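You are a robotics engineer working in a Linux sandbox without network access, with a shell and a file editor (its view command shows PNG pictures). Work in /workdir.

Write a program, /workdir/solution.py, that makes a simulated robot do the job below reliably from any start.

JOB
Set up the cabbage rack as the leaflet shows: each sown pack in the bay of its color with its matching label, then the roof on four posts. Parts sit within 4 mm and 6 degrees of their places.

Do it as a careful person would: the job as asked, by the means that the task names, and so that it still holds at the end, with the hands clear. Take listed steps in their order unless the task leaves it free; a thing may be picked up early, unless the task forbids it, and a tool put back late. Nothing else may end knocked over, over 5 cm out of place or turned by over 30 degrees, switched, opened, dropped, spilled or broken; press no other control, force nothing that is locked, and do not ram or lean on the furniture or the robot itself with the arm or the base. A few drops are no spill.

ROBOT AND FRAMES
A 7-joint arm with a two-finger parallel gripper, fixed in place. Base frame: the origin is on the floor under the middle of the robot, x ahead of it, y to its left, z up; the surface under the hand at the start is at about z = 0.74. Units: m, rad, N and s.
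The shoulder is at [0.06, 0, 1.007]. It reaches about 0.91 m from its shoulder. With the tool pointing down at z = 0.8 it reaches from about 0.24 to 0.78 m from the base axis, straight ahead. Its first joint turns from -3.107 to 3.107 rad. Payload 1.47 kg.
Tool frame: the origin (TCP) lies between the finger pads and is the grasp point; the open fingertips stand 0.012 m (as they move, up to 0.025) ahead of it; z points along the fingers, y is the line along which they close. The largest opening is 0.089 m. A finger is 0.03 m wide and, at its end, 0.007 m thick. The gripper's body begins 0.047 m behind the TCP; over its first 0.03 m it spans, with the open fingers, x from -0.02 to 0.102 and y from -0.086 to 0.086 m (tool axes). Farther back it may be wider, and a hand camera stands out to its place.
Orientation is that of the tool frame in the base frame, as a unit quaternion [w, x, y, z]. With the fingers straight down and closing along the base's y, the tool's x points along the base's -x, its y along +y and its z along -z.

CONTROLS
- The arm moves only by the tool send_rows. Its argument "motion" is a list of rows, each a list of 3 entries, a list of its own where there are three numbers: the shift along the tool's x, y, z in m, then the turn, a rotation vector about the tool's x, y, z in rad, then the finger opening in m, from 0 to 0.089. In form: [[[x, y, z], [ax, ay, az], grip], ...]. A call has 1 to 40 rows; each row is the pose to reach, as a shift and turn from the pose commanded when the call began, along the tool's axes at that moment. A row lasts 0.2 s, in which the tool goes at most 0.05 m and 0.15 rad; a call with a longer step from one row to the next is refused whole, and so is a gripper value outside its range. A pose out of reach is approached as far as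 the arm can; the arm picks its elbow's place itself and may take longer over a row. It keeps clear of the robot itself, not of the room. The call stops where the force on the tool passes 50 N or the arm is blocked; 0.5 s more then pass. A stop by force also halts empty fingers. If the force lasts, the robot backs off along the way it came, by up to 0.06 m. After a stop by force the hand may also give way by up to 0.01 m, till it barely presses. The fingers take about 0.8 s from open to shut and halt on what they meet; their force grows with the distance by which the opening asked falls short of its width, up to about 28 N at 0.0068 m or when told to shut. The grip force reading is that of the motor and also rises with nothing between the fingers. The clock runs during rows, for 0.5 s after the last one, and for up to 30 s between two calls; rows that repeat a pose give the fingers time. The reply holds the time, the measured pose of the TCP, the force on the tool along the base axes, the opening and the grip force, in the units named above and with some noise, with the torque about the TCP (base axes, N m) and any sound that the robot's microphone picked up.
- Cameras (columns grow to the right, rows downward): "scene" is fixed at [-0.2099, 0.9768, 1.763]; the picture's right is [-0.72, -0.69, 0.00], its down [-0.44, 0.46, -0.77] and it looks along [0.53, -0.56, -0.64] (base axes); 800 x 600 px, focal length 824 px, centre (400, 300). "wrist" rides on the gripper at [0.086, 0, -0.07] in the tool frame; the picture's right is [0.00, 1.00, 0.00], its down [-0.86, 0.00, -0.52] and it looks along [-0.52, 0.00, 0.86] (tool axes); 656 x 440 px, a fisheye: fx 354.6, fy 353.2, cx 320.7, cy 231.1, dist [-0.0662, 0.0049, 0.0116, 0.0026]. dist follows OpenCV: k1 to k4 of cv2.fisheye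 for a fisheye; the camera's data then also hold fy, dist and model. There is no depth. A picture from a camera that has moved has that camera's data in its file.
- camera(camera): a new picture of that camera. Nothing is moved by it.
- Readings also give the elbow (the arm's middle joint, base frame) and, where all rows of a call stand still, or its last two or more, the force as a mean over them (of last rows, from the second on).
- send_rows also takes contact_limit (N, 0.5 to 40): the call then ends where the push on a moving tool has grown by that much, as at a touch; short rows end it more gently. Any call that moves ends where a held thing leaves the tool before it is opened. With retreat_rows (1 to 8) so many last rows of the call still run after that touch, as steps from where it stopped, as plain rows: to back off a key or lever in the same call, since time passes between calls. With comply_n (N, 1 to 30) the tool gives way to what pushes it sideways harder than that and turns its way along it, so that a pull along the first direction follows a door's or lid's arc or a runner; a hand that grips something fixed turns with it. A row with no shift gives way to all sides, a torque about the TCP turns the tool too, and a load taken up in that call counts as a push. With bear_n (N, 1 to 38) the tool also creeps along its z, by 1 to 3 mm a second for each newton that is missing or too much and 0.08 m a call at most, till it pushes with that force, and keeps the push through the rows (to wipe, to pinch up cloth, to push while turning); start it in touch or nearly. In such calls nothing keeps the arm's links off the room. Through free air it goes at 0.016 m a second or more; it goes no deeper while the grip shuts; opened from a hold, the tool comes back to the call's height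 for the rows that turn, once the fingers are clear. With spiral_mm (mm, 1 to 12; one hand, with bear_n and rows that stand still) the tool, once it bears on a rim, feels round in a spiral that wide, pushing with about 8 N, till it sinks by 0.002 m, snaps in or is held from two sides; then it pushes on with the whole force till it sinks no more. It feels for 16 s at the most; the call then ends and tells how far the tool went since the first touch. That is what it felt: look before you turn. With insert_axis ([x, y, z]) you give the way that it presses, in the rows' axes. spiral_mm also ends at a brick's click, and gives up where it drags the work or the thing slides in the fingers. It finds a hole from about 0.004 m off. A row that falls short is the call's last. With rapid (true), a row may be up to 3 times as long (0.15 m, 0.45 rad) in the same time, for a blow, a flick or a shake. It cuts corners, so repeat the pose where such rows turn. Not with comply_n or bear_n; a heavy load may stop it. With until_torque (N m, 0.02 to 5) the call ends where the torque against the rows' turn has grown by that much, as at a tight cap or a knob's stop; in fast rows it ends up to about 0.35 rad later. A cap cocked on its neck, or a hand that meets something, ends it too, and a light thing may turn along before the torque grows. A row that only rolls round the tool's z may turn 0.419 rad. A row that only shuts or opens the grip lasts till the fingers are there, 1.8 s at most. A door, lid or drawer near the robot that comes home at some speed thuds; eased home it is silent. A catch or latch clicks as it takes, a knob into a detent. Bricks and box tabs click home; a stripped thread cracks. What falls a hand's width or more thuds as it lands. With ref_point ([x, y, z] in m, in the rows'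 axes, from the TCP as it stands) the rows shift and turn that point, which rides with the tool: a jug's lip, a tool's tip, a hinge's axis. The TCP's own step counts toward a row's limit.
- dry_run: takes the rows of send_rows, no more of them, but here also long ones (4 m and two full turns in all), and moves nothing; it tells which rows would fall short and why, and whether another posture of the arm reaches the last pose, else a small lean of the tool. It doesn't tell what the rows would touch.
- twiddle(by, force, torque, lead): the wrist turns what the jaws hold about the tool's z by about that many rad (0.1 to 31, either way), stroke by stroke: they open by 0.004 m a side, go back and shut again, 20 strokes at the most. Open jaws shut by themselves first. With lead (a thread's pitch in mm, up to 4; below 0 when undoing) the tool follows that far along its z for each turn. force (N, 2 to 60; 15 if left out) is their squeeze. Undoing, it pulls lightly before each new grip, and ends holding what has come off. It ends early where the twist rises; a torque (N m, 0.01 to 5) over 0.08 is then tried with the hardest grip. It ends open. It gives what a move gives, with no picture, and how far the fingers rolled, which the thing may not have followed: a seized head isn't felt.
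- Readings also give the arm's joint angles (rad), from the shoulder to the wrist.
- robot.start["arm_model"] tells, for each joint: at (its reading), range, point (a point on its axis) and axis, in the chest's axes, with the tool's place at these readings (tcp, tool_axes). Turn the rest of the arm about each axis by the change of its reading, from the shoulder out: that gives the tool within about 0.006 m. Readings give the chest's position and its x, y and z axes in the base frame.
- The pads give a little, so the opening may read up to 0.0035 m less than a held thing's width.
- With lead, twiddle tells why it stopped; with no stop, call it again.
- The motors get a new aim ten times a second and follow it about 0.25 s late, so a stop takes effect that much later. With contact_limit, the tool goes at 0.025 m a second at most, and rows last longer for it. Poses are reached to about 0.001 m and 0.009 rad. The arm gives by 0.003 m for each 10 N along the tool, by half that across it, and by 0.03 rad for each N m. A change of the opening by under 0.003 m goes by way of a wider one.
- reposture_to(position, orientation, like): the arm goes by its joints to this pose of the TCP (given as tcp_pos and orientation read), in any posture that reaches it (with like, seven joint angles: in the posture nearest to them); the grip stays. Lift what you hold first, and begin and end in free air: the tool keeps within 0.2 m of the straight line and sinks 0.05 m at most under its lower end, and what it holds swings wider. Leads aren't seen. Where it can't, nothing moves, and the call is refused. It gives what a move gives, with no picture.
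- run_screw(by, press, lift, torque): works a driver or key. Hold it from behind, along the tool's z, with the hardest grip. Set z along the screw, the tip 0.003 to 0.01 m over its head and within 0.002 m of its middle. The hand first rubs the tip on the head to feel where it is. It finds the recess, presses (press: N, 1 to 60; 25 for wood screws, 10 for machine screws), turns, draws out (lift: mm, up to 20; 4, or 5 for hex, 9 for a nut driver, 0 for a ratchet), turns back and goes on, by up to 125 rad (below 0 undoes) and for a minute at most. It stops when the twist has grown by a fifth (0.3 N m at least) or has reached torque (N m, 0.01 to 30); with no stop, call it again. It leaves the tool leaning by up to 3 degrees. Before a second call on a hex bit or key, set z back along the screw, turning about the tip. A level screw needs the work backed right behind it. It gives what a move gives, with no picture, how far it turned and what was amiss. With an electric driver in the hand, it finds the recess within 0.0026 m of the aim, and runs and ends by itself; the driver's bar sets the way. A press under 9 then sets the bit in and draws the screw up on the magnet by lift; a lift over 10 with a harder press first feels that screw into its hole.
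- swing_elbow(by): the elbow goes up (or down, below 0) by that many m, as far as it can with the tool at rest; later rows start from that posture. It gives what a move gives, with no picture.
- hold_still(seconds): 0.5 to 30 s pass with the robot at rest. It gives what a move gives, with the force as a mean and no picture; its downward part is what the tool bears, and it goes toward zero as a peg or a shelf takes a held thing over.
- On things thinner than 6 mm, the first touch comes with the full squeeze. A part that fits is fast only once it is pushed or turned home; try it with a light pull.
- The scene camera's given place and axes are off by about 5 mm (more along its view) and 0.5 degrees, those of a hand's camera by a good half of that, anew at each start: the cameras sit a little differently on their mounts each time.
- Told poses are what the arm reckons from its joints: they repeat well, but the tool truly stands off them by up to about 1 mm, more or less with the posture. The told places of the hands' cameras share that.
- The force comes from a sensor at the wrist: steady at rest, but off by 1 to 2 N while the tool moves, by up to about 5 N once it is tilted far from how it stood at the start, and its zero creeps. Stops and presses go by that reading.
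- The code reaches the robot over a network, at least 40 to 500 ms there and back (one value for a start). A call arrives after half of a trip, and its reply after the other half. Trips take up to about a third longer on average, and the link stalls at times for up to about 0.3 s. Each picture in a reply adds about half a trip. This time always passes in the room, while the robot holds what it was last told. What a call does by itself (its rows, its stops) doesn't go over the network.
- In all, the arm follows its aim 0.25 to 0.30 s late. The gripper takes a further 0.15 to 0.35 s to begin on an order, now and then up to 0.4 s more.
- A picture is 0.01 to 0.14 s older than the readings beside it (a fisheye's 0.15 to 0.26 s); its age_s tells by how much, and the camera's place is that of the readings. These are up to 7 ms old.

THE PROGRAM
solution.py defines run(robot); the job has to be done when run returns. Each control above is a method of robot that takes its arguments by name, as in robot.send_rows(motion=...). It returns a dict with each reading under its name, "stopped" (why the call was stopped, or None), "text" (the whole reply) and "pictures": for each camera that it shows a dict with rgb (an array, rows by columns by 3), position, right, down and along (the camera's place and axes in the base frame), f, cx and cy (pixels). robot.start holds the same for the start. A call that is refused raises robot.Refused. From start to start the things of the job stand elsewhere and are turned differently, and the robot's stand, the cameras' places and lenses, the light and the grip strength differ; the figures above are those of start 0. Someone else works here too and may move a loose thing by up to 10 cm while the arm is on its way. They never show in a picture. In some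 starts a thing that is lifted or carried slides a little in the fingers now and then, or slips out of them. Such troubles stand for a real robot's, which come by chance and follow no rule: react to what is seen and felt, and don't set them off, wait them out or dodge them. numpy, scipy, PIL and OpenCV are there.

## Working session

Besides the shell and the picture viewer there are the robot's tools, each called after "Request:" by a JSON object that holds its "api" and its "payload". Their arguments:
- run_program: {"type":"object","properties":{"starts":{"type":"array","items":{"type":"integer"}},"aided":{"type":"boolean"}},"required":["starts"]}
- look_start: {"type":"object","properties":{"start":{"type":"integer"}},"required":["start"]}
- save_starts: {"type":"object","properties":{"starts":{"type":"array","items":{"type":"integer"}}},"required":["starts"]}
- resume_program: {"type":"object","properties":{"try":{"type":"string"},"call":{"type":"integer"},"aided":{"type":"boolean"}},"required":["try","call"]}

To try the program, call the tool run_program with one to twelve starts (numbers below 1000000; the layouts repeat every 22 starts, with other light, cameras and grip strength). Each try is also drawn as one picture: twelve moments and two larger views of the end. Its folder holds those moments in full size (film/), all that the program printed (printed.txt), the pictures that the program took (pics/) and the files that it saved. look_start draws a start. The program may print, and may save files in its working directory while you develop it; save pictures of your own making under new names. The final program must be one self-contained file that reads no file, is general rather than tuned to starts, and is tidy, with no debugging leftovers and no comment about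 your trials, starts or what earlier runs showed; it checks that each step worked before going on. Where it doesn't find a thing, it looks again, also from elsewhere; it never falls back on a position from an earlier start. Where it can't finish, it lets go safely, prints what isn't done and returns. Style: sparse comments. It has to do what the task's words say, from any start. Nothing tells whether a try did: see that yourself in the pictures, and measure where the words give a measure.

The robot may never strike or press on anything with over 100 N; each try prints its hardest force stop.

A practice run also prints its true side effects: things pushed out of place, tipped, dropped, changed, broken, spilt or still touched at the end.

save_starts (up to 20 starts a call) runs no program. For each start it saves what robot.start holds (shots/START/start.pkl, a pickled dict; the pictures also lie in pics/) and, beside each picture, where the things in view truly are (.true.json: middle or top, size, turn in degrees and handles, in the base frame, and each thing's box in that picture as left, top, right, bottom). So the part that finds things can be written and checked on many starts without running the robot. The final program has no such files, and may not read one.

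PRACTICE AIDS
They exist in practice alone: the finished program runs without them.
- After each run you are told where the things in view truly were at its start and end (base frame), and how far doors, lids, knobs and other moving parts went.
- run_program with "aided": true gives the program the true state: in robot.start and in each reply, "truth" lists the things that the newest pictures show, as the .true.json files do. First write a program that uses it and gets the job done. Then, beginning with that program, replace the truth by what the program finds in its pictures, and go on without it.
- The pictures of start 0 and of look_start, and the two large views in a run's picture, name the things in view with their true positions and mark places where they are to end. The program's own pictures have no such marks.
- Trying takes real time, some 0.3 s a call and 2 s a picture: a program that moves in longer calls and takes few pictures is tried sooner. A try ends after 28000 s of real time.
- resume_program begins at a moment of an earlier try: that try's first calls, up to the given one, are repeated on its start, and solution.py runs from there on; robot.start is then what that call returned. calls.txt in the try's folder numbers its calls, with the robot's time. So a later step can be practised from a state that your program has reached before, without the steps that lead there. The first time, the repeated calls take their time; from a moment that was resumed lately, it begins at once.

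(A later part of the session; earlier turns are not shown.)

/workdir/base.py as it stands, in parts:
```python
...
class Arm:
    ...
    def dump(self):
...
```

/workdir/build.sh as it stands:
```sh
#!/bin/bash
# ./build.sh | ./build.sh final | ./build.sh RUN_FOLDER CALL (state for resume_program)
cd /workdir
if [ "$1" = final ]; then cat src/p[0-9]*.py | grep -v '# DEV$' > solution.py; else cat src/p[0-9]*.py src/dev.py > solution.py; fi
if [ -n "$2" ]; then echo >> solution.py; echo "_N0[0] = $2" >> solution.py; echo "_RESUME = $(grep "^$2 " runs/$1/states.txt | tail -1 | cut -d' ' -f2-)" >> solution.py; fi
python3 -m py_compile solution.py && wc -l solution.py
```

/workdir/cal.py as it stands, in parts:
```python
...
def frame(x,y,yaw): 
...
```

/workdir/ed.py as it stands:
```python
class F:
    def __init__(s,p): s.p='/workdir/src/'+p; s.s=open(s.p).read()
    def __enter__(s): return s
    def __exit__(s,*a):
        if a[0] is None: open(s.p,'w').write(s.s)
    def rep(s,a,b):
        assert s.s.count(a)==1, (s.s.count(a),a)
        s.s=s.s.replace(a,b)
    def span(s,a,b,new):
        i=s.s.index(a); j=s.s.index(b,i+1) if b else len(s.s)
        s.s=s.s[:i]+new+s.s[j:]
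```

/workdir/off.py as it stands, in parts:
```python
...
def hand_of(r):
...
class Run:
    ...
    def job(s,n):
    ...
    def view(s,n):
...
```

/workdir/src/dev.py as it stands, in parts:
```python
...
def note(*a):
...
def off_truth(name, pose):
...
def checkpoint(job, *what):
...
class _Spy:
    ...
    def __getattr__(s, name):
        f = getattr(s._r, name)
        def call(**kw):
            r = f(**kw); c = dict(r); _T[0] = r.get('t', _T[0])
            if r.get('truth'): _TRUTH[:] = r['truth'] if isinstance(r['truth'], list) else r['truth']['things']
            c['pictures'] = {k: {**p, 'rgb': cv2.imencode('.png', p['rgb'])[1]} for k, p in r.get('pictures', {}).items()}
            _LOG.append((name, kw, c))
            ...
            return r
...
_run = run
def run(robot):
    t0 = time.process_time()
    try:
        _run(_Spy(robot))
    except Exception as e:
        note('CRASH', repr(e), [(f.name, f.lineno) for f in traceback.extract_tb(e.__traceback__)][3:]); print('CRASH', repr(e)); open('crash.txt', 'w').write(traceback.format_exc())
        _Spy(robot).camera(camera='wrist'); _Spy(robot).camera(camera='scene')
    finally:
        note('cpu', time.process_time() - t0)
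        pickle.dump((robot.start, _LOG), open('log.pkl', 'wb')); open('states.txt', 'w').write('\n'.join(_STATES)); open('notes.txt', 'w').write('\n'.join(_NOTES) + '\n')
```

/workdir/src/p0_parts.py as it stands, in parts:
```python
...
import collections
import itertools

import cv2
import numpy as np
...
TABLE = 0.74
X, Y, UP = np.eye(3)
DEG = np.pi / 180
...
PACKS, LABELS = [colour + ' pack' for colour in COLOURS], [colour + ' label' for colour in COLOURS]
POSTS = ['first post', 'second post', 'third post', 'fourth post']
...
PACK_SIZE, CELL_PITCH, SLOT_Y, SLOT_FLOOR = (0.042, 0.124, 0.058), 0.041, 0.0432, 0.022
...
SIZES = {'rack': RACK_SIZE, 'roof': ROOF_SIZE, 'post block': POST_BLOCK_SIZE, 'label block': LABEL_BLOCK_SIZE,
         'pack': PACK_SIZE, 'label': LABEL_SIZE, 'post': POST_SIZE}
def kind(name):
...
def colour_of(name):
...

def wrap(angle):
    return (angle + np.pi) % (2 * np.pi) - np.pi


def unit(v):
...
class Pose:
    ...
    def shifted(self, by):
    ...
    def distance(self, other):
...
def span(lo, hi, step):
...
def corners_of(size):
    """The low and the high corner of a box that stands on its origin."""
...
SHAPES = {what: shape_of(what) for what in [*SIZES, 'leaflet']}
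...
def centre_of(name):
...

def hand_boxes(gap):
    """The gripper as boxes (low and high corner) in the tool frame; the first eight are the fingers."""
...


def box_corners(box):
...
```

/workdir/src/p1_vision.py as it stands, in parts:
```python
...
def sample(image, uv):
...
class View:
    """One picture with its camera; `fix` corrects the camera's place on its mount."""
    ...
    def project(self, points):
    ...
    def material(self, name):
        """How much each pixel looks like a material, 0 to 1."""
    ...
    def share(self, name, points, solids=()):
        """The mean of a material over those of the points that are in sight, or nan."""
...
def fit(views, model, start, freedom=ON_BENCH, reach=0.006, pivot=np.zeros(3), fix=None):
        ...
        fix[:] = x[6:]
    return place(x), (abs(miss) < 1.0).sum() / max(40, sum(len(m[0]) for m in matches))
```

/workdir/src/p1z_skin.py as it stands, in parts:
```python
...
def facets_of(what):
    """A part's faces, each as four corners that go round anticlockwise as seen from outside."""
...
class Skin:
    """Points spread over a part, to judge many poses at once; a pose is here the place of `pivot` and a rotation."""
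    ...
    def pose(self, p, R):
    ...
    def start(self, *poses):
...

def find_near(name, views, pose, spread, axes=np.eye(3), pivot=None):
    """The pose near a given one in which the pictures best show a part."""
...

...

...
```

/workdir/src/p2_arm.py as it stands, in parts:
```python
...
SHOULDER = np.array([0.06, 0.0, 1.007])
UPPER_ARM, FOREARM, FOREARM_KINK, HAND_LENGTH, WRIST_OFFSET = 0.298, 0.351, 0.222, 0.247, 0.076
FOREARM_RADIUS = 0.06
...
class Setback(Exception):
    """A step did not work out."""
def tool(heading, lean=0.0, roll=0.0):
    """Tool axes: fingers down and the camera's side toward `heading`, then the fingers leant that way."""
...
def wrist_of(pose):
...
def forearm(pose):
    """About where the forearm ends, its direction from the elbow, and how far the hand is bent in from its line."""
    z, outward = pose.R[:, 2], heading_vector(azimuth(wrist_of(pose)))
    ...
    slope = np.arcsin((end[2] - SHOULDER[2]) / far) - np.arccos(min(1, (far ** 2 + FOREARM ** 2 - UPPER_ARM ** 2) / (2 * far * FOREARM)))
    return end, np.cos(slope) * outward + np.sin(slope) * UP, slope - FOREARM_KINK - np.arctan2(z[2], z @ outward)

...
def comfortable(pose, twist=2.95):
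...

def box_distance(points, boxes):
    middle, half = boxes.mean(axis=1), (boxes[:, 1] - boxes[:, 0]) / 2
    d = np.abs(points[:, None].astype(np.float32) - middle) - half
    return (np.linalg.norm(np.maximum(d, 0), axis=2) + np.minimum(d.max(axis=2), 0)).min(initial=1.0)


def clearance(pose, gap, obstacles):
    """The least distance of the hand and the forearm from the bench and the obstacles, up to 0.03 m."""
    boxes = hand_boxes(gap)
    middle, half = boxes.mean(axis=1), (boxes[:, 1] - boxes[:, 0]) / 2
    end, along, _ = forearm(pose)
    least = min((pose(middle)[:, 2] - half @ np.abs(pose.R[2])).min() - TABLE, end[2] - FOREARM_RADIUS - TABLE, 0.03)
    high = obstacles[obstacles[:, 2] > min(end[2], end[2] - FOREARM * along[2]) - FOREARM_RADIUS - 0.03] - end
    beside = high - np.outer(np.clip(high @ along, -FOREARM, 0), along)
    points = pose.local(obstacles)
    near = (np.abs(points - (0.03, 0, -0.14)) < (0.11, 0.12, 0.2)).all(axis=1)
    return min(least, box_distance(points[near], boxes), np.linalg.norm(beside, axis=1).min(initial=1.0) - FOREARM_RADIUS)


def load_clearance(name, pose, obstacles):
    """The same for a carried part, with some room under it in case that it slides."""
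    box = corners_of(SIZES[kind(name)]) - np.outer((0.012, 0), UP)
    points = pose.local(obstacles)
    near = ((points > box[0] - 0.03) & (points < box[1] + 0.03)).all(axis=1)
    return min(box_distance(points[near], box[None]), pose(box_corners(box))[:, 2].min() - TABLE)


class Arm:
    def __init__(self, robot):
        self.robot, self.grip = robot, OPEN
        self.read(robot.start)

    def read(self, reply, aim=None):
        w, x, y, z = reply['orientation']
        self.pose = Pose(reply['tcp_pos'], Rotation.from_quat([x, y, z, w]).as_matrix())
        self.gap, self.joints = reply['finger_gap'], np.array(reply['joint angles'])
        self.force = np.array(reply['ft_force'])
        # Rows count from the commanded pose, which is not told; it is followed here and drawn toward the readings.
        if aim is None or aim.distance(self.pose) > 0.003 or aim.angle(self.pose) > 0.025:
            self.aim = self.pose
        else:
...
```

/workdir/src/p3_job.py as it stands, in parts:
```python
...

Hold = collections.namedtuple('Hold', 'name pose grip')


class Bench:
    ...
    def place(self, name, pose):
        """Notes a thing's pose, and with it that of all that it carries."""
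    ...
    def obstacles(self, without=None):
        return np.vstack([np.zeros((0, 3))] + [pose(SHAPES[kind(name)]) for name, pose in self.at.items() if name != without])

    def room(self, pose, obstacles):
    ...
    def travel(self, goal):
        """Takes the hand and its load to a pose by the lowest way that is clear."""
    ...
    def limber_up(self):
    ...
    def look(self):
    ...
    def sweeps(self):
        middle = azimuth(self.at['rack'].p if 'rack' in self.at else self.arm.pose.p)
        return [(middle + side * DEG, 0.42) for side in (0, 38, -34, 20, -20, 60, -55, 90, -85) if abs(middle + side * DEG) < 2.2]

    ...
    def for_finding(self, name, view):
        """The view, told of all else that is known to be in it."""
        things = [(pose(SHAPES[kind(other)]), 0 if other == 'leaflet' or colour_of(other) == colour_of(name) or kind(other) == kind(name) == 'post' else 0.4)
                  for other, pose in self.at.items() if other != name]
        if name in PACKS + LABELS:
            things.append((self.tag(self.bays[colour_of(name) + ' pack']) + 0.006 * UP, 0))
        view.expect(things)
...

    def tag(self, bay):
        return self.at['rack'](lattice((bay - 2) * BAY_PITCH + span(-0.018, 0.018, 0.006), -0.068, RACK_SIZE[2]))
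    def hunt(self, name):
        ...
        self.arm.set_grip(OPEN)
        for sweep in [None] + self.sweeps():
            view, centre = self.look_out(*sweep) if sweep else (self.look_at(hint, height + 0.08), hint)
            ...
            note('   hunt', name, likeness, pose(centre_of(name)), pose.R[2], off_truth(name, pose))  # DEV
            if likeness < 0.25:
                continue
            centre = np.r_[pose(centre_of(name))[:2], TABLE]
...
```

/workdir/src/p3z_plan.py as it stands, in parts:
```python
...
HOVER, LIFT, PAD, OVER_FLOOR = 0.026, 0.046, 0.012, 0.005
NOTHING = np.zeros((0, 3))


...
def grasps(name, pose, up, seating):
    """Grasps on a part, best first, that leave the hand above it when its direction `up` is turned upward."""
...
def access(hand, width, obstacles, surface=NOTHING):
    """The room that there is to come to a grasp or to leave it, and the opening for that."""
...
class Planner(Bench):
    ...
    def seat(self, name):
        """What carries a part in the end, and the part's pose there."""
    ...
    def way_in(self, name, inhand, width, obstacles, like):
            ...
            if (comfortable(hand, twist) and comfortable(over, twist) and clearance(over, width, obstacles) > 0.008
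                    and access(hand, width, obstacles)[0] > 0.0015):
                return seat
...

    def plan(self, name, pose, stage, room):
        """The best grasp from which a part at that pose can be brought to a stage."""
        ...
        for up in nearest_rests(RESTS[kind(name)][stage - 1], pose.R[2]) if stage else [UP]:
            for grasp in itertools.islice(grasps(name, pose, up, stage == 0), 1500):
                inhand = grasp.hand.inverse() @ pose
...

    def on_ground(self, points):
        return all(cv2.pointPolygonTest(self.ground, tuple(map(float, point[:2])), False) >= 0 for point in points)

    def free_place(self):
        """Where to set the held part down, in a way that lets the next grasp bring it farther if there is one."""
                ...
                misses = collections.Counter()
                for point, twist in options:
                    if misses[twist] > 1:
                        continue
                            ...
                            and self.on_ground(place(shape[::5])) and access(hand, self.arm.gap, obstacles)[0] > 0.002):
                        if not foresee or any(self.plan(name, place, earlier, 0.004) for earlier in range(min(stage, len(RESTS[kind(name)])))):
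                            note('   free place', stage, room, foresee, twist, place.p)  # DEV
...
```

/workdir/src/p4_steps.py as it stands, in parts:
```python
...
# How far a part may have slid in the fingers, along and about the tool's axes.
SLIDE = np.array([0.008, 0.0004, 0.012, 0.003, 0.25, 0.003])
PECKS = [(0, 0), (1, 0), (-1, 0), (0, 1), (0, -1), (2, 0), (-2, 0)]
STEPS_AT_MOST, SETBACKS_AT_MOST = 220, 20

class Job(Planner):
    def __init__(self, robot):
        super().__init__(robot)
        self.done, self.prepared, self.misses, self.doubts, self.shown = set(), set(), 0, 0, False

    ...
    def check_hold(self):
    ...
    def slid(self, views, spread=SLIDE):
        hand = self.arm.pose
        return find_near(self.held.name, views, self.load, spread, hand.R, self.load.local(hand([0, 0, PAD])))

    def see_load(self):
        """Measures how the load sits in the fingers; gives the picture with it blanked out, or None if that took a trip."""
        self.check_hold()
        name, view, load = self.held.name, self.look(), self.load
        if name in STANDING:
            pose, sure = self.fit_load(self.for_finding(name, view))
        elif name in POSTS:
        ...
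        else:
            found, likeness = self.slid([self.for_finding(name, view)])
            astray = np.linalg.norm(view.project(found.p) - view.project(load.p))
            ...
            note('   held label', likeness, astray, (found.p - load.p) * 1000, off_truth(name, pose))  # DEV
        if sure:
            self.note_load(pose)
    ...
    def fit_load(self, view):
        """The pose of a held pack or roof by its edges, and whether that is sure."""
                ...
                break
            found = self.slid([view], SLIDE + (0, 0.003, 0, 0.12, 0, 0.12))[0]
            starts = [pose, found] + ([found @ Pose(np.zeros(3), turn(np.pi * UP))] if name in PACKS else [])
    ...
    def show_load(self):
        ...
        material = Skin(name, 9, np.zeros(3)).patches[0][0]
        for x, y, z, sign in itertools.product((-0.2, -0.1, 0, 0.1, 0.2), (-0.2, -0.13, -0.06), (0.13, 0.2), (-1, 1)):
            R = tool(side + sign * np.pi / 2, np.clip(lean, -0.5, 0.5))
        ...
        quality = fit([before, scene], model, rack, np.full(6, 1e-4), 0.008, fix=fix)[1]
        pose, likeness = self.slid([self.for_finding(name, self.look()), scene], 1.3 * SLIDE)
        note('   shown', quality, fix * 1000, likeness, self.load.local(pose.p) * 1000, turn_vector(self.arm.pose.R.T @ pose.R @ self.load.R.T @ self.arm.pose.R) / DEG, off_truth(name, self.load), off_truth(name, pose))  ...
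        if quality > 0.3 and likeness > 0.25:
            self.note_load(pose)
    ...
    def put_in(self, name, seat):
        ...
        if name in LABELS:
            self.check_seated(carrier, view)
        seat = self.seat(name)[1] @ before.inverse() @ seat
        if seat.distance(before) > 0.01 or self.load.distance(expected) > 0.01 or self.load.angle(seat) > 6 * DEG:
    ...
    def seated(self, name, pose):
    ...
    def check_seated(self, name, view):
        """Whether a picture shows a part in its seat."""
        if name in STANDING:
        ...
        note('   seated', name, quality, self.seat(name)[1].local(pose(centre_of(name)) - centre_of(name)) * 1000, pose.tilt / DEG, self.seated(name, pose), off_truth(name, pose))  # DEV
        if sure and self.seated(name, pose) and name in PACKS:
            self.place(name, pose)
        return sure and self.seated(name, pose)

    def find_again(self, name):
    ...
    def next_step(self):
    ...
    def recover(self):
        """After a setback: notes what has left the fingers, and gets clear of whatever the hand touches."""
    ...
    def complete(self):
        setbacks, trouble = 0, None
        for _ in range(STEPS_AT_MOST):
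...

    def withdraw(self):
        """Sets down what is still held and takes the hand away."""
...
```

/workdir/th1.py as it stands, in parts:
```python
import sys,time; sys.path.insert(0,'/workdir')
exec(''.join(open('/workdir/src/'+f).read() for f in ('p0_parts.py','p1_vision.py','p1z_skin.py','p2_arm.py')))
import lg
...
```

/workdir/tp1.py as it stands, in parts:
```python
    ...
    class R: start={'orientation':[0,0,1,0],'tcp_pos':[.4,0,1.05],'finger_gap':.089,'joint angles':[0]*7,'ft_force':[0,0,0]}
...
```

```bash
cd /workdir && python3 - <<'E'
from ed import F
with F('p0_parts.py') as f:
    f.rep("import itertools\n","import itertools\nimport time\n")
    f.rep("def wrap(angle):",'''def timely(items, seconds):
    """The items, for as long as so much thinking time lasts."""
    end = time.process_time() + seconds
    return itertools.takewhile(lambda _: time.process_time() < end, items)


def wrap(angle):''')
with F('p1_vision.py') as f:
    f.rep("    return place(x), (abs(miss) < 1.0).sum()","""    slack = max(1.0, 0.0005 * views[0].focal[0] / np.linalg.norm(views[0].camera.p - start(pivot + 0.04 * UP)))
    return place(x), (abs(miss) < slack).sum()""")
with F('p2_arm.py') as f:
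    f.span("def box_distance","class Arm:",'''def box_distance(points, boxes):
    """The least distance of points, given as columns, from boxes; below 0 inside."""
    middle, half = np.float32([boxes.mean(axis=1), (boxes[:, 1] - boxes[:, 0]) / 2])[..., None]
    beyond = np.abs(points - middle) - half
    return float((np.sqrt((np.maximum(beyond, 0) ** 2).sum(axis=1)) + np.minimum(beyond.max(axis=1), 0)).min(initial=1.0))


def points_within(pose, points, box):
    """Those of the points that lie in a box of a frame, as columns in that frame."""
    local = np.float32(pose.R.T) @ points.T - np.float32(pose.p @ pose.R)[:, None]
    return local[:, ((local > np.float32(box[0])[:, None]) & (local < np.float32(box[1])[:, None])).all(axis=0)]


def line_distance(points, start, end):
    along = np.clip((points - start) @ (end - start) / np.sum((end - start) ** 2), 0, 1)
    return np.linalg.norm(points - start - np.outer(along, end - start), axis=1).min(initial=1.0)


def clearance(pose, gap, obstacles):
    """The least distance of the hand and the forearm from the bench and the obstacles, up to 0.03 m."""
    boxes = hand_boxes(gap)
    middle, half = boxes.mean(axis=1), (boxes[:, 1] - boxes[:, 0]) / 2
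    elbow, end, _ = forearm(pose)
    least = min((pose(middle)[:, 2] - half @ np.abs(pose.R[2])).min() - TABLE, end[2] - FOREARM_RADIUS - TABLE, 0.03)
    high = obstacles[obstacles[:, 2] > min(end[2], elbow[2]) - FOREARM_RADIUS - 0.03]
    near = points_within(pose, obstacles, [(-0.08, -0.12, -0.33), (0.135, 0.12, 0.055)])
    return min(least, box_distance(near, boxes), line_distance(high, elbow, end) - FOREARM_RADIUS)


def load_clearance(name, pose, obstacles):
    """The same for a carried part, with some room under it in case that it slides."""
    box = corners_of(SIZES[kind(name)]) - np.outer((0.012, 0), UP)
    near = points_within(pose, obstacles, box + [[-0.03], [0.03]])
    return min(box_distance(near, box[None]), pose(box_corners(box))[:, 2].min() - TABLE)


def hidden_by_arm(pose, point, eye):
    """How far the arm, with the hand at a pose, comes into the line of sight from an eye to a point."""
    sight = np.linspace(point, eye, 50)
    joints = [SHOULDER, *forearm(pose)[:2], wrist_of(pose), pose([0, 0, -0.1])]
    return max(width - line_distance(sight, a, b) for a, b, width in zip(joints, joints[1:], (0.16, 0.16, 0.09, 0.07)))


''')
    f.rep('"""About where the forearm ends, its direction from the elbow, and how far','"""About where the elbow is and the forearm ends, and how far')
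    f.rep("    return end, np.cos(slope) * outward + np.sin(slope) * UP, slope","    return end - FOREARM * (np.cos(slope) * outward + np.sin(slope) * UP), end, slope")
with F('p0_parts.py') as f:
    f.rep("def hand_boxes(gap):","@functools.lru_cache\ndef hand_boxes(gap):")
    f.rep("import itertools\n","import functools\nimport itertools\n")
with F('p3_job.py') as f:
    f.rep("""        return np.vstack([np.zeros((0, 3))] + [pose(SHAPES[kind(name)]) for name, pose in self.at.items() if name != without])
""","""        shapes = [pose(SHAPES[kind(name)]) for name, pose in self.at.items() if name != without]
        return np.asfortranarray(np.vstack([NOTHING] + shapes), np.float32)
""")
    f.rep("Hold = collections.namedtuple('Hold', 'name pose grip')\n","Hold = collections.namedtuple('Hold', 'name pose grip')\nNOTHING = np.zeros((0, 3))\n")
with F('p3z_plan.py') as f:
    f.rep("NOTHING = np.zeros((0, 3))\n","")
    f.rep("access(hand, width, obstacles)[0] > 0.0015):","access(hand, width, obstacles)[0] > 0):")
    f.rep("itertools.islice(grasps(name, pose, up, stage == 0), 1500)","timely(grasps(name, pose, up, stage == 0), seconds)")
    f.rep("def plan(self, name, pose, stage, room):","def plan(self, name, pose, stage, room, seconds=2.5):")
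    f.rep("for point, twist in options:\n                    if misses","for point, twist in timely(options, 12):\n                    if misses")
    f.rep("self.plan(name, place, earlier, 0.004)","self.plan(name, place, earlier, 0.004, 0.6)")
with F('dev.py') as f:
    f.rep("def run(robot):\n    t0 = time.process_time()\n","""class _Late(BaseException): pass
_LIMIT = [1500, 700]
def _late(*a): raise _Late('out of time')
def run(robot):
    t0 = time.process_time(); _LIMIT.append(time.time())
    try:
        import signal; signal.signal(signal.SIGALRM, _late); signal.alarm(_LIMIT[0] + 60)
    except Exception as e: note('no alarm', e)
""")
    f.rep("    except Exception as e:\n        note('CRASH'","    except (Exception, _Late) as e:\n        _LIMIT[:2] = 1e9, 1e9\n        note('CRASH'")
    f.rep("        def call(**kw):\n","        def call(**kw):\n            if time.time() - _LIMIT[2] > _LIMIT[0] or len(_LOG) > _LIMIT[1]: _late()\n")
    f.rep("    finally:\n","    finally:\n        try: signal.alarm(0)\n        except Exception: pass\n        import resource; note('rss', resource.getrusage(0).ru_maxrss // 1024, 'real', time.time() - _LIMIT[2])\n")
E
./build.sh; python3 tp3.py; time python3 tp1.py 1 9 0 12 15 | cut -c1-420
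```

```text
1926 solution.py
[0.     0.     0.0568] (0.001749992836266756, 0.0475) [3.0, 1.7, -1.0]
0.5 (0.0012499918229877949, 0.0475)
1 (0.0007499908097088337, 0.0475)
1.5 (0.0002499897964298725, 0.0475)
0.0038332700729370116 15265
1: red tw-90 l-0>seat tw-18 l-0 0.0s; purple tw54 l4>seat tw-1 l4 0.0s; blue tw-38 l4>seat tw-7 l4 0.1s; green tw151 l-20>seat tw-21 l-20 0.2s; yellow tw-53 l56 r8>down(t0) tw0 l56 0.1s; yellow tw0 l-0>seat tw-13 l-0 0.1s; first tw-6 l16>seat tw6 l16 0.0s; second tw-1 l16>seat tw3 l16 0.0s; third tw3 l16>seat tw1 l16 0.0s; fourth tw7 l16>seat tw3 l16 0.0s; roof tw-31 l-0>seat tw-13 l-0 0.0s
9: red tw-47 l-0>seat tw-27 l-0 0.0s; green tw-45 l-0>seat tw-33 l-0 0.1s; blue tw-34 l-0>seat tw-15 l-0 0.0s; purple tw15 l-0>seat tw-9 l-0 0.0s; yellow tw148 l-16>seat tw-19 l-16 0.1s; fourth tw31 l16>seat tw-4 l16 0.0s; third tw25 l16>seat tw-4 l16 0.0s; second tw20 l16>seat tw7 l16 0.0s; first tw-2 l16>seat tw-5 l16 0.0s; roof tw-25 l-0>seat tw-22 l-0 0.0s
0: purple tw-138 l-0>seat tw-2 l-0 0.1s; blue tw-23 l-0>seat tw-9 l-0 0.0s; red tw116 l-0>seat tw-22 l-0 0.0s; green tw131 l-0>seat tw-27 l-0 0.1s; yellow tw-81 l16 r23>down(t0) tw-17 l16 1.0s; yellow tw165 l-0>seat tw-15 l-0 0.2s; first tw-8 l16>seat tw2 l16 0.0s; second tw-4 l16>seat tw3 l16 0.0s; third tw0 l16>seat tw-5 l16 0.0s; fourth tw3 l16>seat tw4 l16 0.0s; roof tw-20 l-0>seat tw-15 l-0 0.0s
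12: yellow tw45 l-0>seat tw-14 l-0 0.0s; purple tw34 l-0>seat tw0 l-0 0.0s; blue tw-13 l-0>seat tw-7 l-0 0.1s; red tw92 l-0>seat tw-20 l-0 0.1s; green tw-42 l4>seat tw-27 l4 0.1s; second tw98 l16>seat tw3 l16 0.1s; third tw-27 l16>seat tw-12 l16 2.6s; fourth tw-6 l16>seat tw-4 l16 2.5s; NONE first 5.9s
15: red tw129 l-0>seat tw-9 l-0 0.1s; purple tw-127 l-0>seat tw9 l-0 0.1s; green tw-44 l-0>seat tw-15 l-0 0.0s; yellow tw-10 l-0>seat tw-3 l-0 0.1s; blue tw-73 l40 r5>down(t0) tw0 l40 0.1s; blue tw0 l-0>seat tw3 l-0 0.1s; green label tw-101 l28>seat tw-114 l28 0.8s; first tw-1 l16>seat tw-2 l16 0.0s; second tw4 l16>seat tw-3 l16 0.0s; third tw8 l16>seat tw-6 l16 0.0s; fourth tw-5 l16>seat tw-0 l16 0.0s; roof tw-9 l-0
real	0m12.545s
user	0m16.491s
sys	0m0.074s
```

```bash
cd /workdir && python3 - <<'E'
from ed import F
with F('p2_arm.py') as f:
    f.span("def box_distance","def line_distance",'''def box_distance(pose, boxes, points):
    """The least distance, up to 0.03 m and below 0 inside, of points from some boxes in a frame."""
    local = np.float32(pose.R.T) @ points.T - np.float32(pose.p @ pose.R)[:, None]
    low, high = np.float32(boxes).transpose(1, 0, 2)[..., None]
    local = local[:, ((local > low.min(axis=0) - 0.03) & (local < high.max(axis=0) + 0.03)).all(axis=0)].copy()
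    beyond = np.maximum(low - local, local - high)
    return float((np.sqrt((np.maximum(beyond, 0) ** 2).sum(axis=1)) + np.minimum(beyond.max(axis=1), 0)).min(initial=0.03))


''')
    f.rep("""    near = points_within(pose, obstacles, [(-0.08, -0.12, -0.33), (0.135, 0.12, 0.055)])
    return min(least, box_distance(near, boxes), line_distance""","""    return min(least, box_distance(pose, boxes[:8], obstacles), box_distance(pose, boxes[8:], obstacles), line_distance""")
    f.rep("""    near = points_within(pose, obstacles, box + [[-0.03], [0.03]])
    return min(box_distance(near, box[None]), """,""" """[:0]+"""    return min(box_distance(pose, box[None], obstacles), """)
    f.rep("- TABLE, end[2] - FOREARM_RADIUS - TABLE, 0.03)","- TABLE, end[2] - FOREARM_RADIUS - TABLE)")
E
./build.sh; python3 tp3.py; cat >> tp3.py <<'E'
import cProfile,pstats
p=cProfile.Profile(); p.enable()
for i in range(200): clearance(hand,.042,ob)
p.disable(); pstats.Stats(p).sort_stats('tottime').print_stats(5)
E
python3 tp3.py | tail -12 | cut -c1-150
```

```text
1920 solution.py
[0.     0.     0.0568] (0.0017499923706054688, 0.0475) [3.0, 1.7, -1.0]
0.5 (0.0012499913573265076, 0.0475)
1 (0.0007499903440475464, 0.0475)
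1.5 (0.0002499893307685852, 0.0475)
0.0003145694732666016 15265

   Ordered by: internal time
   List reduced from 51 to 5 due to restriction <5>

   ncalls  tottime  percall  cumtime  percall filename:lineno(function)
      400    0.035    0.000    0.043    0.000 <string>:832(box_distance)
     3600    0.008    0.000    0.008    0.000 {method 'reduce' of 'numpy.ufunc' objects}
      200    0.006    0.000    0.068    0.000 <string>:846(clearance)
      200    0.003    0.000    0.007    0.000 <string>:805(forearm)
      200    0.003    0.000    0.009    0.000 <string>:841(line_distance)
```

```bash
cd /workdir && python3 - <<'E'
from ed import F
with F('p4_steps.py') as f:
    f.rep("SLIDE = np.array([0.008, 0.0004, 0.012, 0.003, 0.25, 0.003])","SLIDE = np.array([0.008, 0.0004, 0.012, 0.01, 0.25, 0.01])")
    f.rep("STEPS_AT_MOST, SETBACKS_AT_MOST = 220, 20","PATIENCE = 48")
    f.rep("pose, sure = self.fit_load(self.for_finding(name, view))","pose, sure = self.fit_load(view)")
    f.span("            found, likeness = self.slid([self.for_finding(name, view)])","        if sure:","""            pose = self.slid([view])
            likeness = self.likeness(view, pose)
            astray = np.linalg.norm(view.project(pose.p) - view.project(load.p))
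            note('   held label', likeness, astray, (pose.p - load.p) * 1000, off_truth(name, load), off_truth(name, pose))  # DEV
            # A label that is held by its faces shows only its edge: that tells whether it has slid, but not how.
            if abs(self.held.pose.R[1, 1]) > 0.5:
                pose, sure = load, likeness > 0.2 and astray < (14 if self.shown else 7)
            else:
                sure = likeness > 0.4
""")
    f.rep("""hand.R, self.load.local(hand([0, 0, PAD])))
""","""hand.R, self.load.local(hand([0, 0, PAD])))[0]

    def likeness(self, view, pose):
        return Skin(self.held.name, 900, np.zeros(3)).likeness([view], pose)
""")
    f.rep("0, 0.12, 0, 0.12))[0]","0, 0.12, 0, 0.12))")
    f.span("        for x, y, z, sign in itertools","        self.check_hold()\n        scene","""        for x, y, z, sign in itertools.product(span(-0.3, 0.3, 0.1), (-0.25, -0.18, -0.1), (0.1, 0.17), (-1, 1)):
            hand = Pose(rack([x, y, z]), tool(side + sign * np.pi / 2, np.clip(lean, -0.5, 0.5)))
            hand = hand.shifted(-hand.R @ self.held.pose.p)
            load = hand @ self.held.pose
            behind = before.share(material, load(3 * SHAPES[kind(name)] - 2 * centre_of(name)))
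            if comfortable(hand, 2.6) and self.room(hand, obstacles) > 0.025 and not np.isnan(behind):
                hidden = max(hidden_by_arm(hand, load.p, before.camera.p), -0.03)
                tried = self.doubts > 1 and hand.distance(self.last_shown) < 0.15
                options.append((10 * hidden + 2 * behind + tried + hand.distance(self.arm.pose), len(options), hand))
        if not options:
            raise Setback('no place to show the ' + name)
        self.last_shown = min(options)[-1]
        self.travel(self.last_shown)
""")
    f.rep("        pose, likeness = self.slid([self.for_finding(name, self.look()), scene], 1.3 * SLIDE)\n","        pose = self.slid([self.look(), scene], 1.3 * SLIDE)\n        likeness = self.likeness(scene, pose)\n")
    f.rep("if quality > 0.3 and likeness > 0.25:","if quality > 0.3 and likeness > 0.3:")
    f.rep("""self.misses, self.doubts, self.shown = set(), set(), 0, 0, False""","""self.misses = set(), set(), 0
        self.doubts, self.shown, self.last_shown = 0, False, None""")
    f.rep("""        if sure and self.seated(name, pose) and name in PACKS:
            self.place(name, pose)
        return sure and self.seated(name, pose)
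""","""        return pose if sure and self.seated(name, pose) else None
""")
    f.rep('''"""Whether a picture shows a part in its seat."""''','''"""The pose of a part if a picture shows it in its seat."""''')
    f.rep("            self.check_seated(carrier, view)\n","            self.place(carrier, self.check_seated(carrier, view) or self.at[carrier])\n")
    f.span("        setbacks, trouble = 0, None","    def withdraw","""        \"\"\"Works till all is done or nothing helps any more; gives the last trouble.\"\"\"
        most, strain, trouble = 0, 0, None
        while self.next_step() and strain < PATIENCE:
            step, *what = self.next_step()
            checkpoint(self, step.__name__, *what)  # DEV
            try:
                self.limber_up()
                step(*what)
            except (Setback, self.robot.Refused) as caught:
                note('SETBACK', caught)  # DEV
                strain, trouble = strain + (12 if step == self.find_again else 3), caught
                self.recover()
            most, strain = max(most, len(self.done)), 0 if len(self.done) > most else strain + 1
        return trouble

""")
with F('p3_job.py') as f:
    f.span("        things = [(pose(SHAPES[kind(other)]), 0 if","        if name in PACKS + LABELS:\n            things","""        things = []
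        for other, pose in self.at.items():
            points = pose(SHAPES[kind(other)])
            alike = other == 'leaflet' or (colour_of(other) == colour_of(name)) or (other in POSTS and name in POSTS)
            if alike and other in PACKS:
                soil = (abs(pose.local(points) - (0, -0.012, PACK_SIZE[2])) < (0.015, 0.044, 0.001)).all(axis=1)
                soil &= abs(abs(pose.local(points)[:, 1]) - CELL_PITCH / 2) > 0.005
                things += [(points[soil] + 0.001 * UP, 0.6), (points[~soil], 0)]
            else:
                things.append((points, 0 if alike else 0.6))
""")
    f.rep("for side in (0, 38, -34, 20, -20, 60, -55, 90, -85) if abs(middle + side * DEG) < 2.2]","for side in (0, 38, -34, 20, -20, 60, -55, 85, -80) if abs(middle + side * DEG) < 1.7]")
    f.rep("for sweep in [None] + self.sweeps():","for sweep in [None] + self.sweeps()[:7]:")
    f.rep("""            if likeness < 0.25:
""","""            if likeness < 0.25 or not self.on_ground([pose.p], 0.2):
""")
    f.rep("    def tag(self, bay):",'''    def on_ground(self, points, beyond=0.0):
        """Whether points lie over the part of the bench that things stood on at first."""
        return all(cv2.pointPolygonTest(self.ground, tuple(map(float, point[:2])), True) >= -beyond for point in points)

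    def tag(self, bay):''')
with F('p3z_plan.py') as f:
    f.span("    def on_ground","    def free_place","")
E
./build.sh; cat > tl1.py <<'E'
exec(open('off.py').read())
r=Run('016_start17')
for n in (148,224,230,236,242):
    j=r.job(n); v=r.view(n); name=j.held.name
    for k in range(2):
        t=time.time(); p=j.slid([v]); print(n, 'lik %.2f astray %.1f'%(j.likeness(v,p), np.linalg.norm(v.project(p.p)-v.project(j.load.p))), ((p.p-j.load.p)*1000).round(1), round(p.tilt/DEG,1), off_truth(name,j.load), off_truth(name,p), '%.1fs'%(time.time()-t))
E
python3 tl1.py
```

```text
1941 solution.py
148 lik 0.71 astray 7.1 [-2.1 -8.9 10. ] 5.9 T[-0.1 1.5 0.4 y0.1 t0] T[-0.1 -2.6 10.1 y0.6 t0]!tilt6 0.1s
148 lik 0.70 astray 6.4 [ -2.  -10.   12.6] 4.9 T[-0.1 1.5 0.4 y0.1 t0] T[-0.6 -4.5 12.8 y1.2 t0]!tilt5 0.1s
224 lik 0.50 astray 5.4 [-7.8  0.2  1.4] 8.0 T[-0.3 -0.6 1.0 y0.0 t1] T[-1.2 -0.6 1.9 y-0.2 t1]!tilt8 0.1s
224 lik 0.50 astray 5.2 [-7.4  0.3  1.3] 7.7 T[-0.3 -0.6 1.0 y0.0 t1] T[-1.1 -0.6 1.8 y-0.1 t1]!tilt8 0.1s
230 lik 0.46 astray 10.0 [-12.7   1.6   1.5] 9.1 T[0.7 -0.9 1.0 y0.3 t2]!tilt0 T[-4.1 0.0 1.9 y0.4 t2]!tilt9 0.1s
230 lik 0.47 astray 5.7 [-7.4  0.9  0.8] 5.7 T[0.7 -0.9 1.0 y0.3 t2]!tilt0 T[-1.6 -0.2 1.6 y0.6 t2]!tilt6 0.1s
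236 lik 0.43 astray 5.9 [-9.4  1.1  1.7] 6.8 T[0.7 -0.9 -0.2 y-0.9 t2]!tilt0 T[-2.6 -0.3 1.2 y-0.7 t2]!tilt7 0.1s
236 lik 0.43 astray 5.7 [-9.   1.   1.6] 6.3 T[0.7 -0.9 -0.2 y-0.9 t2]!tilt0 T[-2.6 -0.3 1.1 y-0.6 t2]!tilt6 0.1s
242 lik 0.47 astray 2.2 [0.7 0.5 0.6] 0.3 T[0.4 -0.6 0.9 y-1.8 t4]!tilt0 T[1.1 -0.1 1.4 y-1.7 t4]!tilt0 0.1s
242 lik 0.47 astray 2.6 [0.9 0.5 0.7] 0.3 T[0.4 -0.6 0.9 y-1.8 t4]!tilt0 T[1.3 -0.1 1.6 y-1.6 t4]!tilt0 0.1s
```

```bash
cd /workdir && cat >> off.py <<'E'
def show(views,name,pose,out='/workdir/tmp/a.png',k=2,half=130):
    ims=[]
    for v in views:
        im=np.clip(v.image*150,0,255).astype(np.uint8)[...,::-1].copy(); im[v.clear<.5]//=2
        c=v.project(pose(centre_of(name))); M=np.array([[k,0,half*k-c[0]*k],[0,k,half*k-c[1]*k]])
        im=cv2.warpAffine(im,M,(2*half*k,2*half*k))
        F=facets_of(kind(name))
        if kind(name)=='label': F=F+[np.array([(-.009,s*.001,.041),(.009,s*.001,.041),(.009,s*.001,.093),(-.009,s*.001,.093)])[::-s] for s in (-1,1)]
        for f in F:
            if (v.camera.p-pose(f[0]))@pose.R@np.cross(f[2]-f[0],f[3]-f[1])>0:
                pts=np.vstack([np.linspace(f[i-1],f[i],6) for i in range(4)]); uv=v.project(pose(pts))@M[:,:2].T+M[:,2]
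                cv2.polylines(im,[np.round(uv).astype(np.int32)],True,(255,0,255),1)
        ims.append(im)
    if out: cv2.imwrite(out,np.hstack(ims))
    return np.hstack(ims)
E
cat > tl2.py <<'E'
exec(open('off.py').read())
r=Run('016_start17'); ims=[]
for n in (148,224,242):
    j=r.job(n); v=r.view(n); ims.append(show([v],j.held.name,j.load,None,half=140))
cv2.imwrite('tmp/a.png',np.hstack(ims))
E
python3 tl2.py
```

```text
(no output)
```

View /workdir/tmp/a.png

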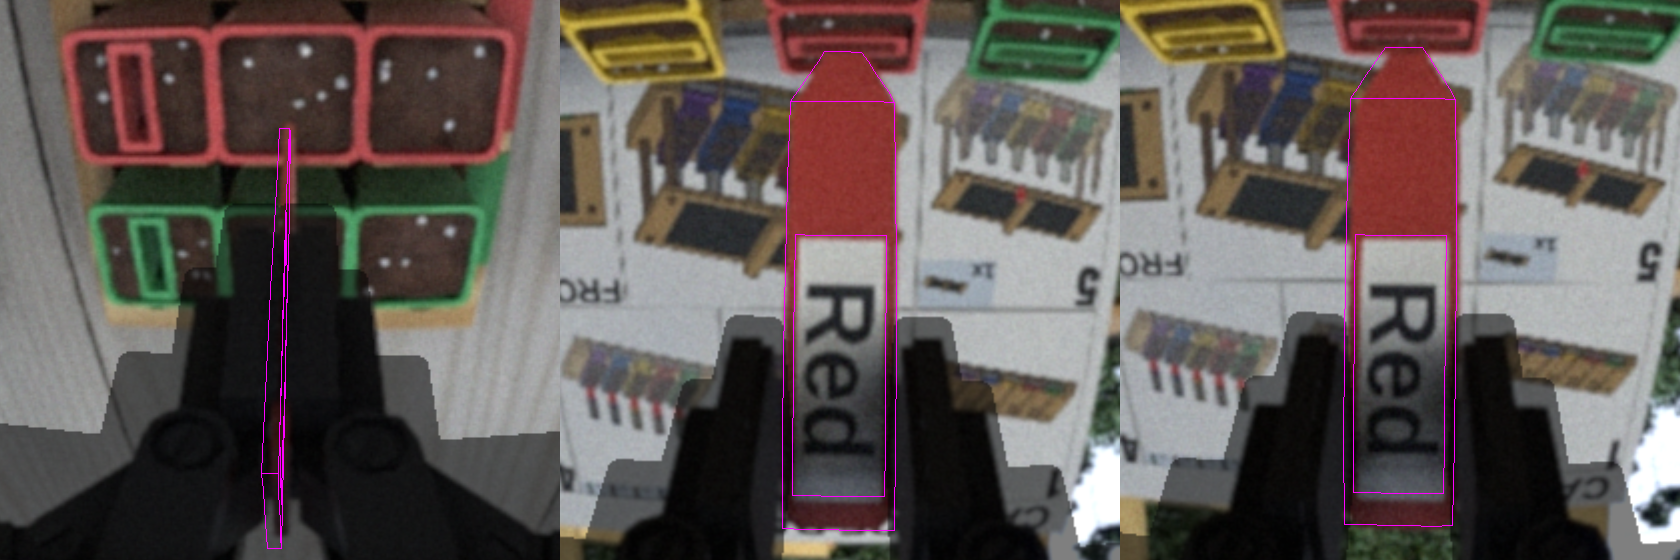

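```bash
cd /workdir && cat > tl3.py <<'E'
exec(open('off.py').read())
import glob,os
data=[]
for d in sorted(glob.glob('runs/01[0236]_start*')):
    if not os.path.exists(d+'/log.pkl') or not os.path.exists(d+'/states.txt'): continue
    name=os.path.basename(d); s,L=lg.load(name)
    S=[l.split(' ',1)[1] for l in open(d+'/states.txt').read().split('\n')]
    try: st=eval(S[-1])[0]
    except Exception as e: print(name,'no state',e); continue
    r=None
    for i,c in enumerate(L):
        if 'tcp_pos' in c[2]: r=c[2]
        if c[0]=='camera' and 'wrist' in c[2]['pictures'] and r and .0012<r['finger_gap']<.004:
            h=hand_of(r); T=c[2]['truth']; T=T if isinstance(T,list) else T['things']
            T=[t for t in T if 'stake' in t['name']]
            if not T: continue
            t=min(T,key=lambda t:np.linalg.norm(h.p-t['centre']))
            data.append((name,i+1,t,h.p,h.R,L[i][2]['pictures']['wrist'],st['grey'],st['fix']))
            print(name,i+1,t['name'][:6],(h.local(t['centre'])*1000).round(1),t['tilt'],end=' | ')
    print()
pickle.dump(data,open('tmp/held_labels.pkl','wb'))
E
python3 tl3.py
```

```text
010_start0 119 green  [ 0.3  0.2 40.1] 1 | 010_start0 132 red st [ 1.1  0.1 37.6] 0 | 010_start0 145 yellow [ 0.7  0.7 37.8] 0 | 010_start0 158 blue s [-0.1  0.6 38.1] 0 | 010_start0 171 purple [-0.3  0.5 37.1] 0 | 



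012_start3 140 green  [-1.7 -0.7 37.6] 0 | 012_start3 154 red st [ 0.2  0.6 38.4] 0 | 012_start3 168 yellow [-2.  -0.2 37.2] 0 | 012_start3 182 blue s [ 2.1 -0.7 36.9] 0 | 012_start3 196 purple [ 3.2 -0.4 37.5] 0 | 
013_start1 178 green  [-2.7  0.3 55.6] 0 | 013_start1 183 green  [-2.7  0.5 56. ] 1 | 013_start1 188 green  [-3.  -0.  56.5] 1 | 013_start1 195 green  [-3.   0.4 56.2] 1 | 013_start1 200 green  [-3.2  0.2 55.8] 1 | 013_start1 205 green  [-3.3  0.4 56. ] 1 | 013_start1 212 green  [-2.3 -0.1 56.4] 0 | 013_start1 217 green  [-3.1  0.3 56.3] 0 | 013_start1 222 green  [-3.   0.  56.3] 0 | 013_start1 229 green  [-2.1  0.6 55.8] 0 | 013_start1 234 green  [-2.3  0.  55.5] 0 | 013_start1 239 green  [-2.7  0.1 55.9] 0 | 013_start1 246 green  [-2.   0.1 56.1] 0 | 013_start1 251 green  [-2.5 -0.1 56.2] 0 | 013_start1 256 green  [-2.3  0.4 56.4] 0 | 013_start1 260 green  [-2.6 -0.  55.5] 0 | 
013_start17 163 green  [ 1.4 -0.2 38.6] 0 | 013_start17 177 red st [ 2.2 -0.1 38.6] 0 | 013_start17 191 yellow [-1.3 -0.5 37.3] 0 | 013_start17 205 blue s [-17.7  -0.3  54.7] 30 | 013_start17 210 blue s [-18.6   0.   53. ] 33 | 013_start17 215 blue s [-19.8  -0.3  52.6] 34 | 013_start17 222 blue s [-20.4  -0.3  52.2] 35 | 013_start17 227 blue s [-20.1   0.2  52.6] 35 | 013_start17 232 blue s [-20.6   0.1  51.9] 36 | 013_start17 239 blue s [-20.7  -0.7  51.4] 37 | 013_start17 244 blue s [-20.8  -0.7  51.7] 37 | 013_start17 249 blue s [-21.1  -0.2  51.7] 37 | 013_start17 256 blue s [-20.7   0.1  51.2] 37 | 013_start17 261 blue s [-20.9  -0.5  51.5] 37 | 013_start17 266 blue s [-21.   -0.3  50.6] 37 | 013_start17 273 blue s [-20.5  -0.1  51.2] 37 | 013_start17 278 blue s [-21.5  -0.6  51.5] 37 | 013_start17 283 blue s [-21.8   0.   50.9] 37 | 013_start17 287 blue s [-21.2  -0.2  51. ] 37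 | 
013_start4 144 green  [-1.7  0.1 38.5] 0 | 013_start4 158 red st [ 1.5  0.7 38.4] 0 | 013_start4 172 yellow [-1.8 -0.2 37.1] 1 | 013_start4 186 blue s [ 1.6 -0.2 38.2] 0 | 013_start4 200 purple [-2.8 -0.3 38.5] 0 | 
013_start5 127 green  [-1.3 -0.5 37.4] 0 | 013_start5 141 red st [ 3.  -0.1 39. ] 0 | 013_start5 155 yellow [ 3.2 -0.4 39. ] 0 | 013_start5 169 blue s [ 2.7  0.1 37.9] 1 | 013_start5 183 purple [-0.3 -0.2 37.7] 0 | 
013_start6 142 green  [-3.4  0.5 38.5] 0 | 013_start6 156 red st [ 1.   0.2 39.2] 0 | 013_start6 170 yellow [ 0.   0.2 37.9] 0 | 013_start6 184 blue s [ 0.2  0.3 38.1] 0 | 013_start6 198 purple [ 0.3  0.3 37.4] 0 | 
013_start7 146 green  [ 2.9 -0.1 37.3] 1 | 013_start7 160 red st [ 2.6 -0.2 37.8] 0 | 013_start7 174 yellow [ 2.2  0.2 38.1] 0 | 013_start7 188 blue s [ 2.5 -0.2 38. ] 0 | 013_start7 202 purple [ 2.   0.2 38.2] 0 | 
013_start8 125 green  [ 3.7  0.4 38. ] 0 | 013_start8 139 red st [-1.5 -0.3 39.2] 0 | 013_start8 153 yellow [-2.9  0.2 38.3] 0 | 013_start8 167 blue s [ 2.8 -0.1 38.2] 0 | 013_start8 181 purple [-2.7  0.3 37.4] 1 | 

016_start17 148 red st [ 2.  -0.1 25.7] 0 | 016_start17 152 red st [ 1.6 -0.1 25.6] 0 | 016_start17 154 red st [ 2.3  0.5 24.9] 1 | 016_start17 158 red st [ 1.7 -0.3 24.8] 2 | 016_start17 160 red st [ 1.6 -0.3 23.5] 2 | 016_start17 164 red st [ 1.8  0.  23.5] 2 | 016_start17 166 red st [ 1.6  0.1 21.1] 2 | 016_start17 170 red st [ 2.1  0.  21.3] 2 | 016_start17 172 red st [ 2.   0.2 20.6] 2 | 016_start17 176 red st [ 1.3 -0.4 21.4] 2 | 016_start17 178 red st [ 1.5 -0.1 20.1] 2 | 
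```

```bash
cd /workdir && python3 - <<'E'
from ed import F
with F('p1z_skin.py') as f:
    f.span("def find_near(","zzzz",'') if False else None
    f.s+='''

def label_end(view, name, pose, grip):
    """How far beyond its expected end a label reaches that is seen edge on and held at the point `grip`."""
    eye, normal = view.camera.p, pose.R[:, 1]
    outward = unit(np.cross(pose.p - eye, normal))
    outward *= np.sign((pose.p - grip) @ outward - (pose.p - grip) @ unit(pose.p - eye) * (unit(pose.p - eye) @ outward))
    end = max(pose(np.vstack(facets_of('label'))), key=lambda corner: unit(corner - eye) @ outward)
    ticks = span(-0.025, 0.025, 0.0005)
    uv = view.project(end + ticks[:, None, None] * outward + span(-0.006, 0.006, 0.0005)[:, None] * normal)
    shown, clear = sample(view.material(colour_of(name)), uv), sample(view.clear, uv).min(axis=1)
    return ticks[np.argmax(np.cumsum((shown[:, 6:-6].max(axis=1) - 0.3) * (1 - shown[:, [0, -1]].max(axis=1)) * clear))]
'''
E
sed -i 's/    outward \*= np.sign((pose.p - grip) @ outward - .*/    outward *= np.sign((pose.p - grip) @ outward)/' src/p1z_skin.py
cat > tl4.py <<'E'
exec(open('off.py').read())
out=[]
for run,n,t,p,R,pic,grey,fix in pickle.load(open('tmp/held_labels.pkl','rb')):
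    if run in('013_start1','013_start17') and n>206 or run[:3]=='016' and n>153: continue
    h=Pose(p,R); v=View({**pic,'rgb':cv2.imdecode(pic['rgb'],1)},grey,fix,h,.002); name=t['name'].split()[0]+' label'
    c=h.local(t['centre']); z=.0255 if run[:3]=='016' else .038
    pose=h@Pose([0,0,z+.05],np.diag([1.,-1,-1]))
    out.append('%s %s x%.1f z%.0f: %.1f'%(run[9:],name[:2],c[0]*1000,(c[2]-z)*1000,1000*label_end(v,name,pose,h.p)))
print(' | '.join(out))
E
python3 tl4.py
```

```text
0 gr x0.3 z2: 24.0 | 0 re x1.1 z-0: 23.0 | 0 ye x0.7 z-0: 25.0 | 0 bl x-0.1 z0: 20.5 | 0 pu x-0.3 z-1: 24.0 | 3 gr x-1.7 z-0: 21.5 | 3 re x0.2 z0: 25.0 | 3 ye x-2.0 z-1: 21.0 | 3 bl x2.1 z-1: 24.0 | 3 pu x3.2 z-0: 25.0 | 1 gr x-2.7 z18: 23.5 | 1 gr x-2.7 z18: 21.5 | 1 gr x-3.0 z18: 23.5 | 1 gr x-3.0 z18: 22.5 | 1 gr x-3.2 z18: 23.5 | 1 gr x-3.3 z18: 21.5 | 17 gr x1.4 z1: -2.0 | 17 re x2.2 z1: 23.5 | 17 ye x-1.3 z-1: 23.0 | 17 bl x-17.7 z17: 23.5 | 4 gr x-1.7 z1: 23.0 | 4 re x1.5 z0: 25.0 | 4 ye x-1.8 z-1: 21.0 | 4 bl x1.6 z0: 24.0 | 4 pu x-2.8 z0: -13.0 | 5 gr x-1.3 z-1: 23.5 | 5 re x3.0 z1: 24.0 | 5 ye x3.2 z1: 20.5 | 5 bl x2.7 z-0: 25.0 | 5 pu x-0.3 z-0: -9.5 | 6 gr x-3.4 z1: 20.0 | 6 re x1.0 z1: 21.5 | 6 ye x0.0 z-0: 20.5 | 6 bl x0.2 z0: 22.0 | 6 pu x0.3 z-1: 25.0 | 7 gr x2.9 z-1: 25.0 | 7 re x2.6 z-0: 25.0 | 7 ye x2.2 z0: 21.0 | 7 bl x2.5 z0: 19.5 | 7 pu x2.0 z0: 25.0 | 8 gr x3.7 z0: 20.5 | 8 re x-1.5 z1: 23.0 | 8 ye x-2.9 z0: 21.0 | 8 bl x2.8 z0: 23.0 | 8 pu x-2.7 z-1: 24.5 | 17 re x2.0 z0: 2.0 | 17 re x1.6 z0: 19.5
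```

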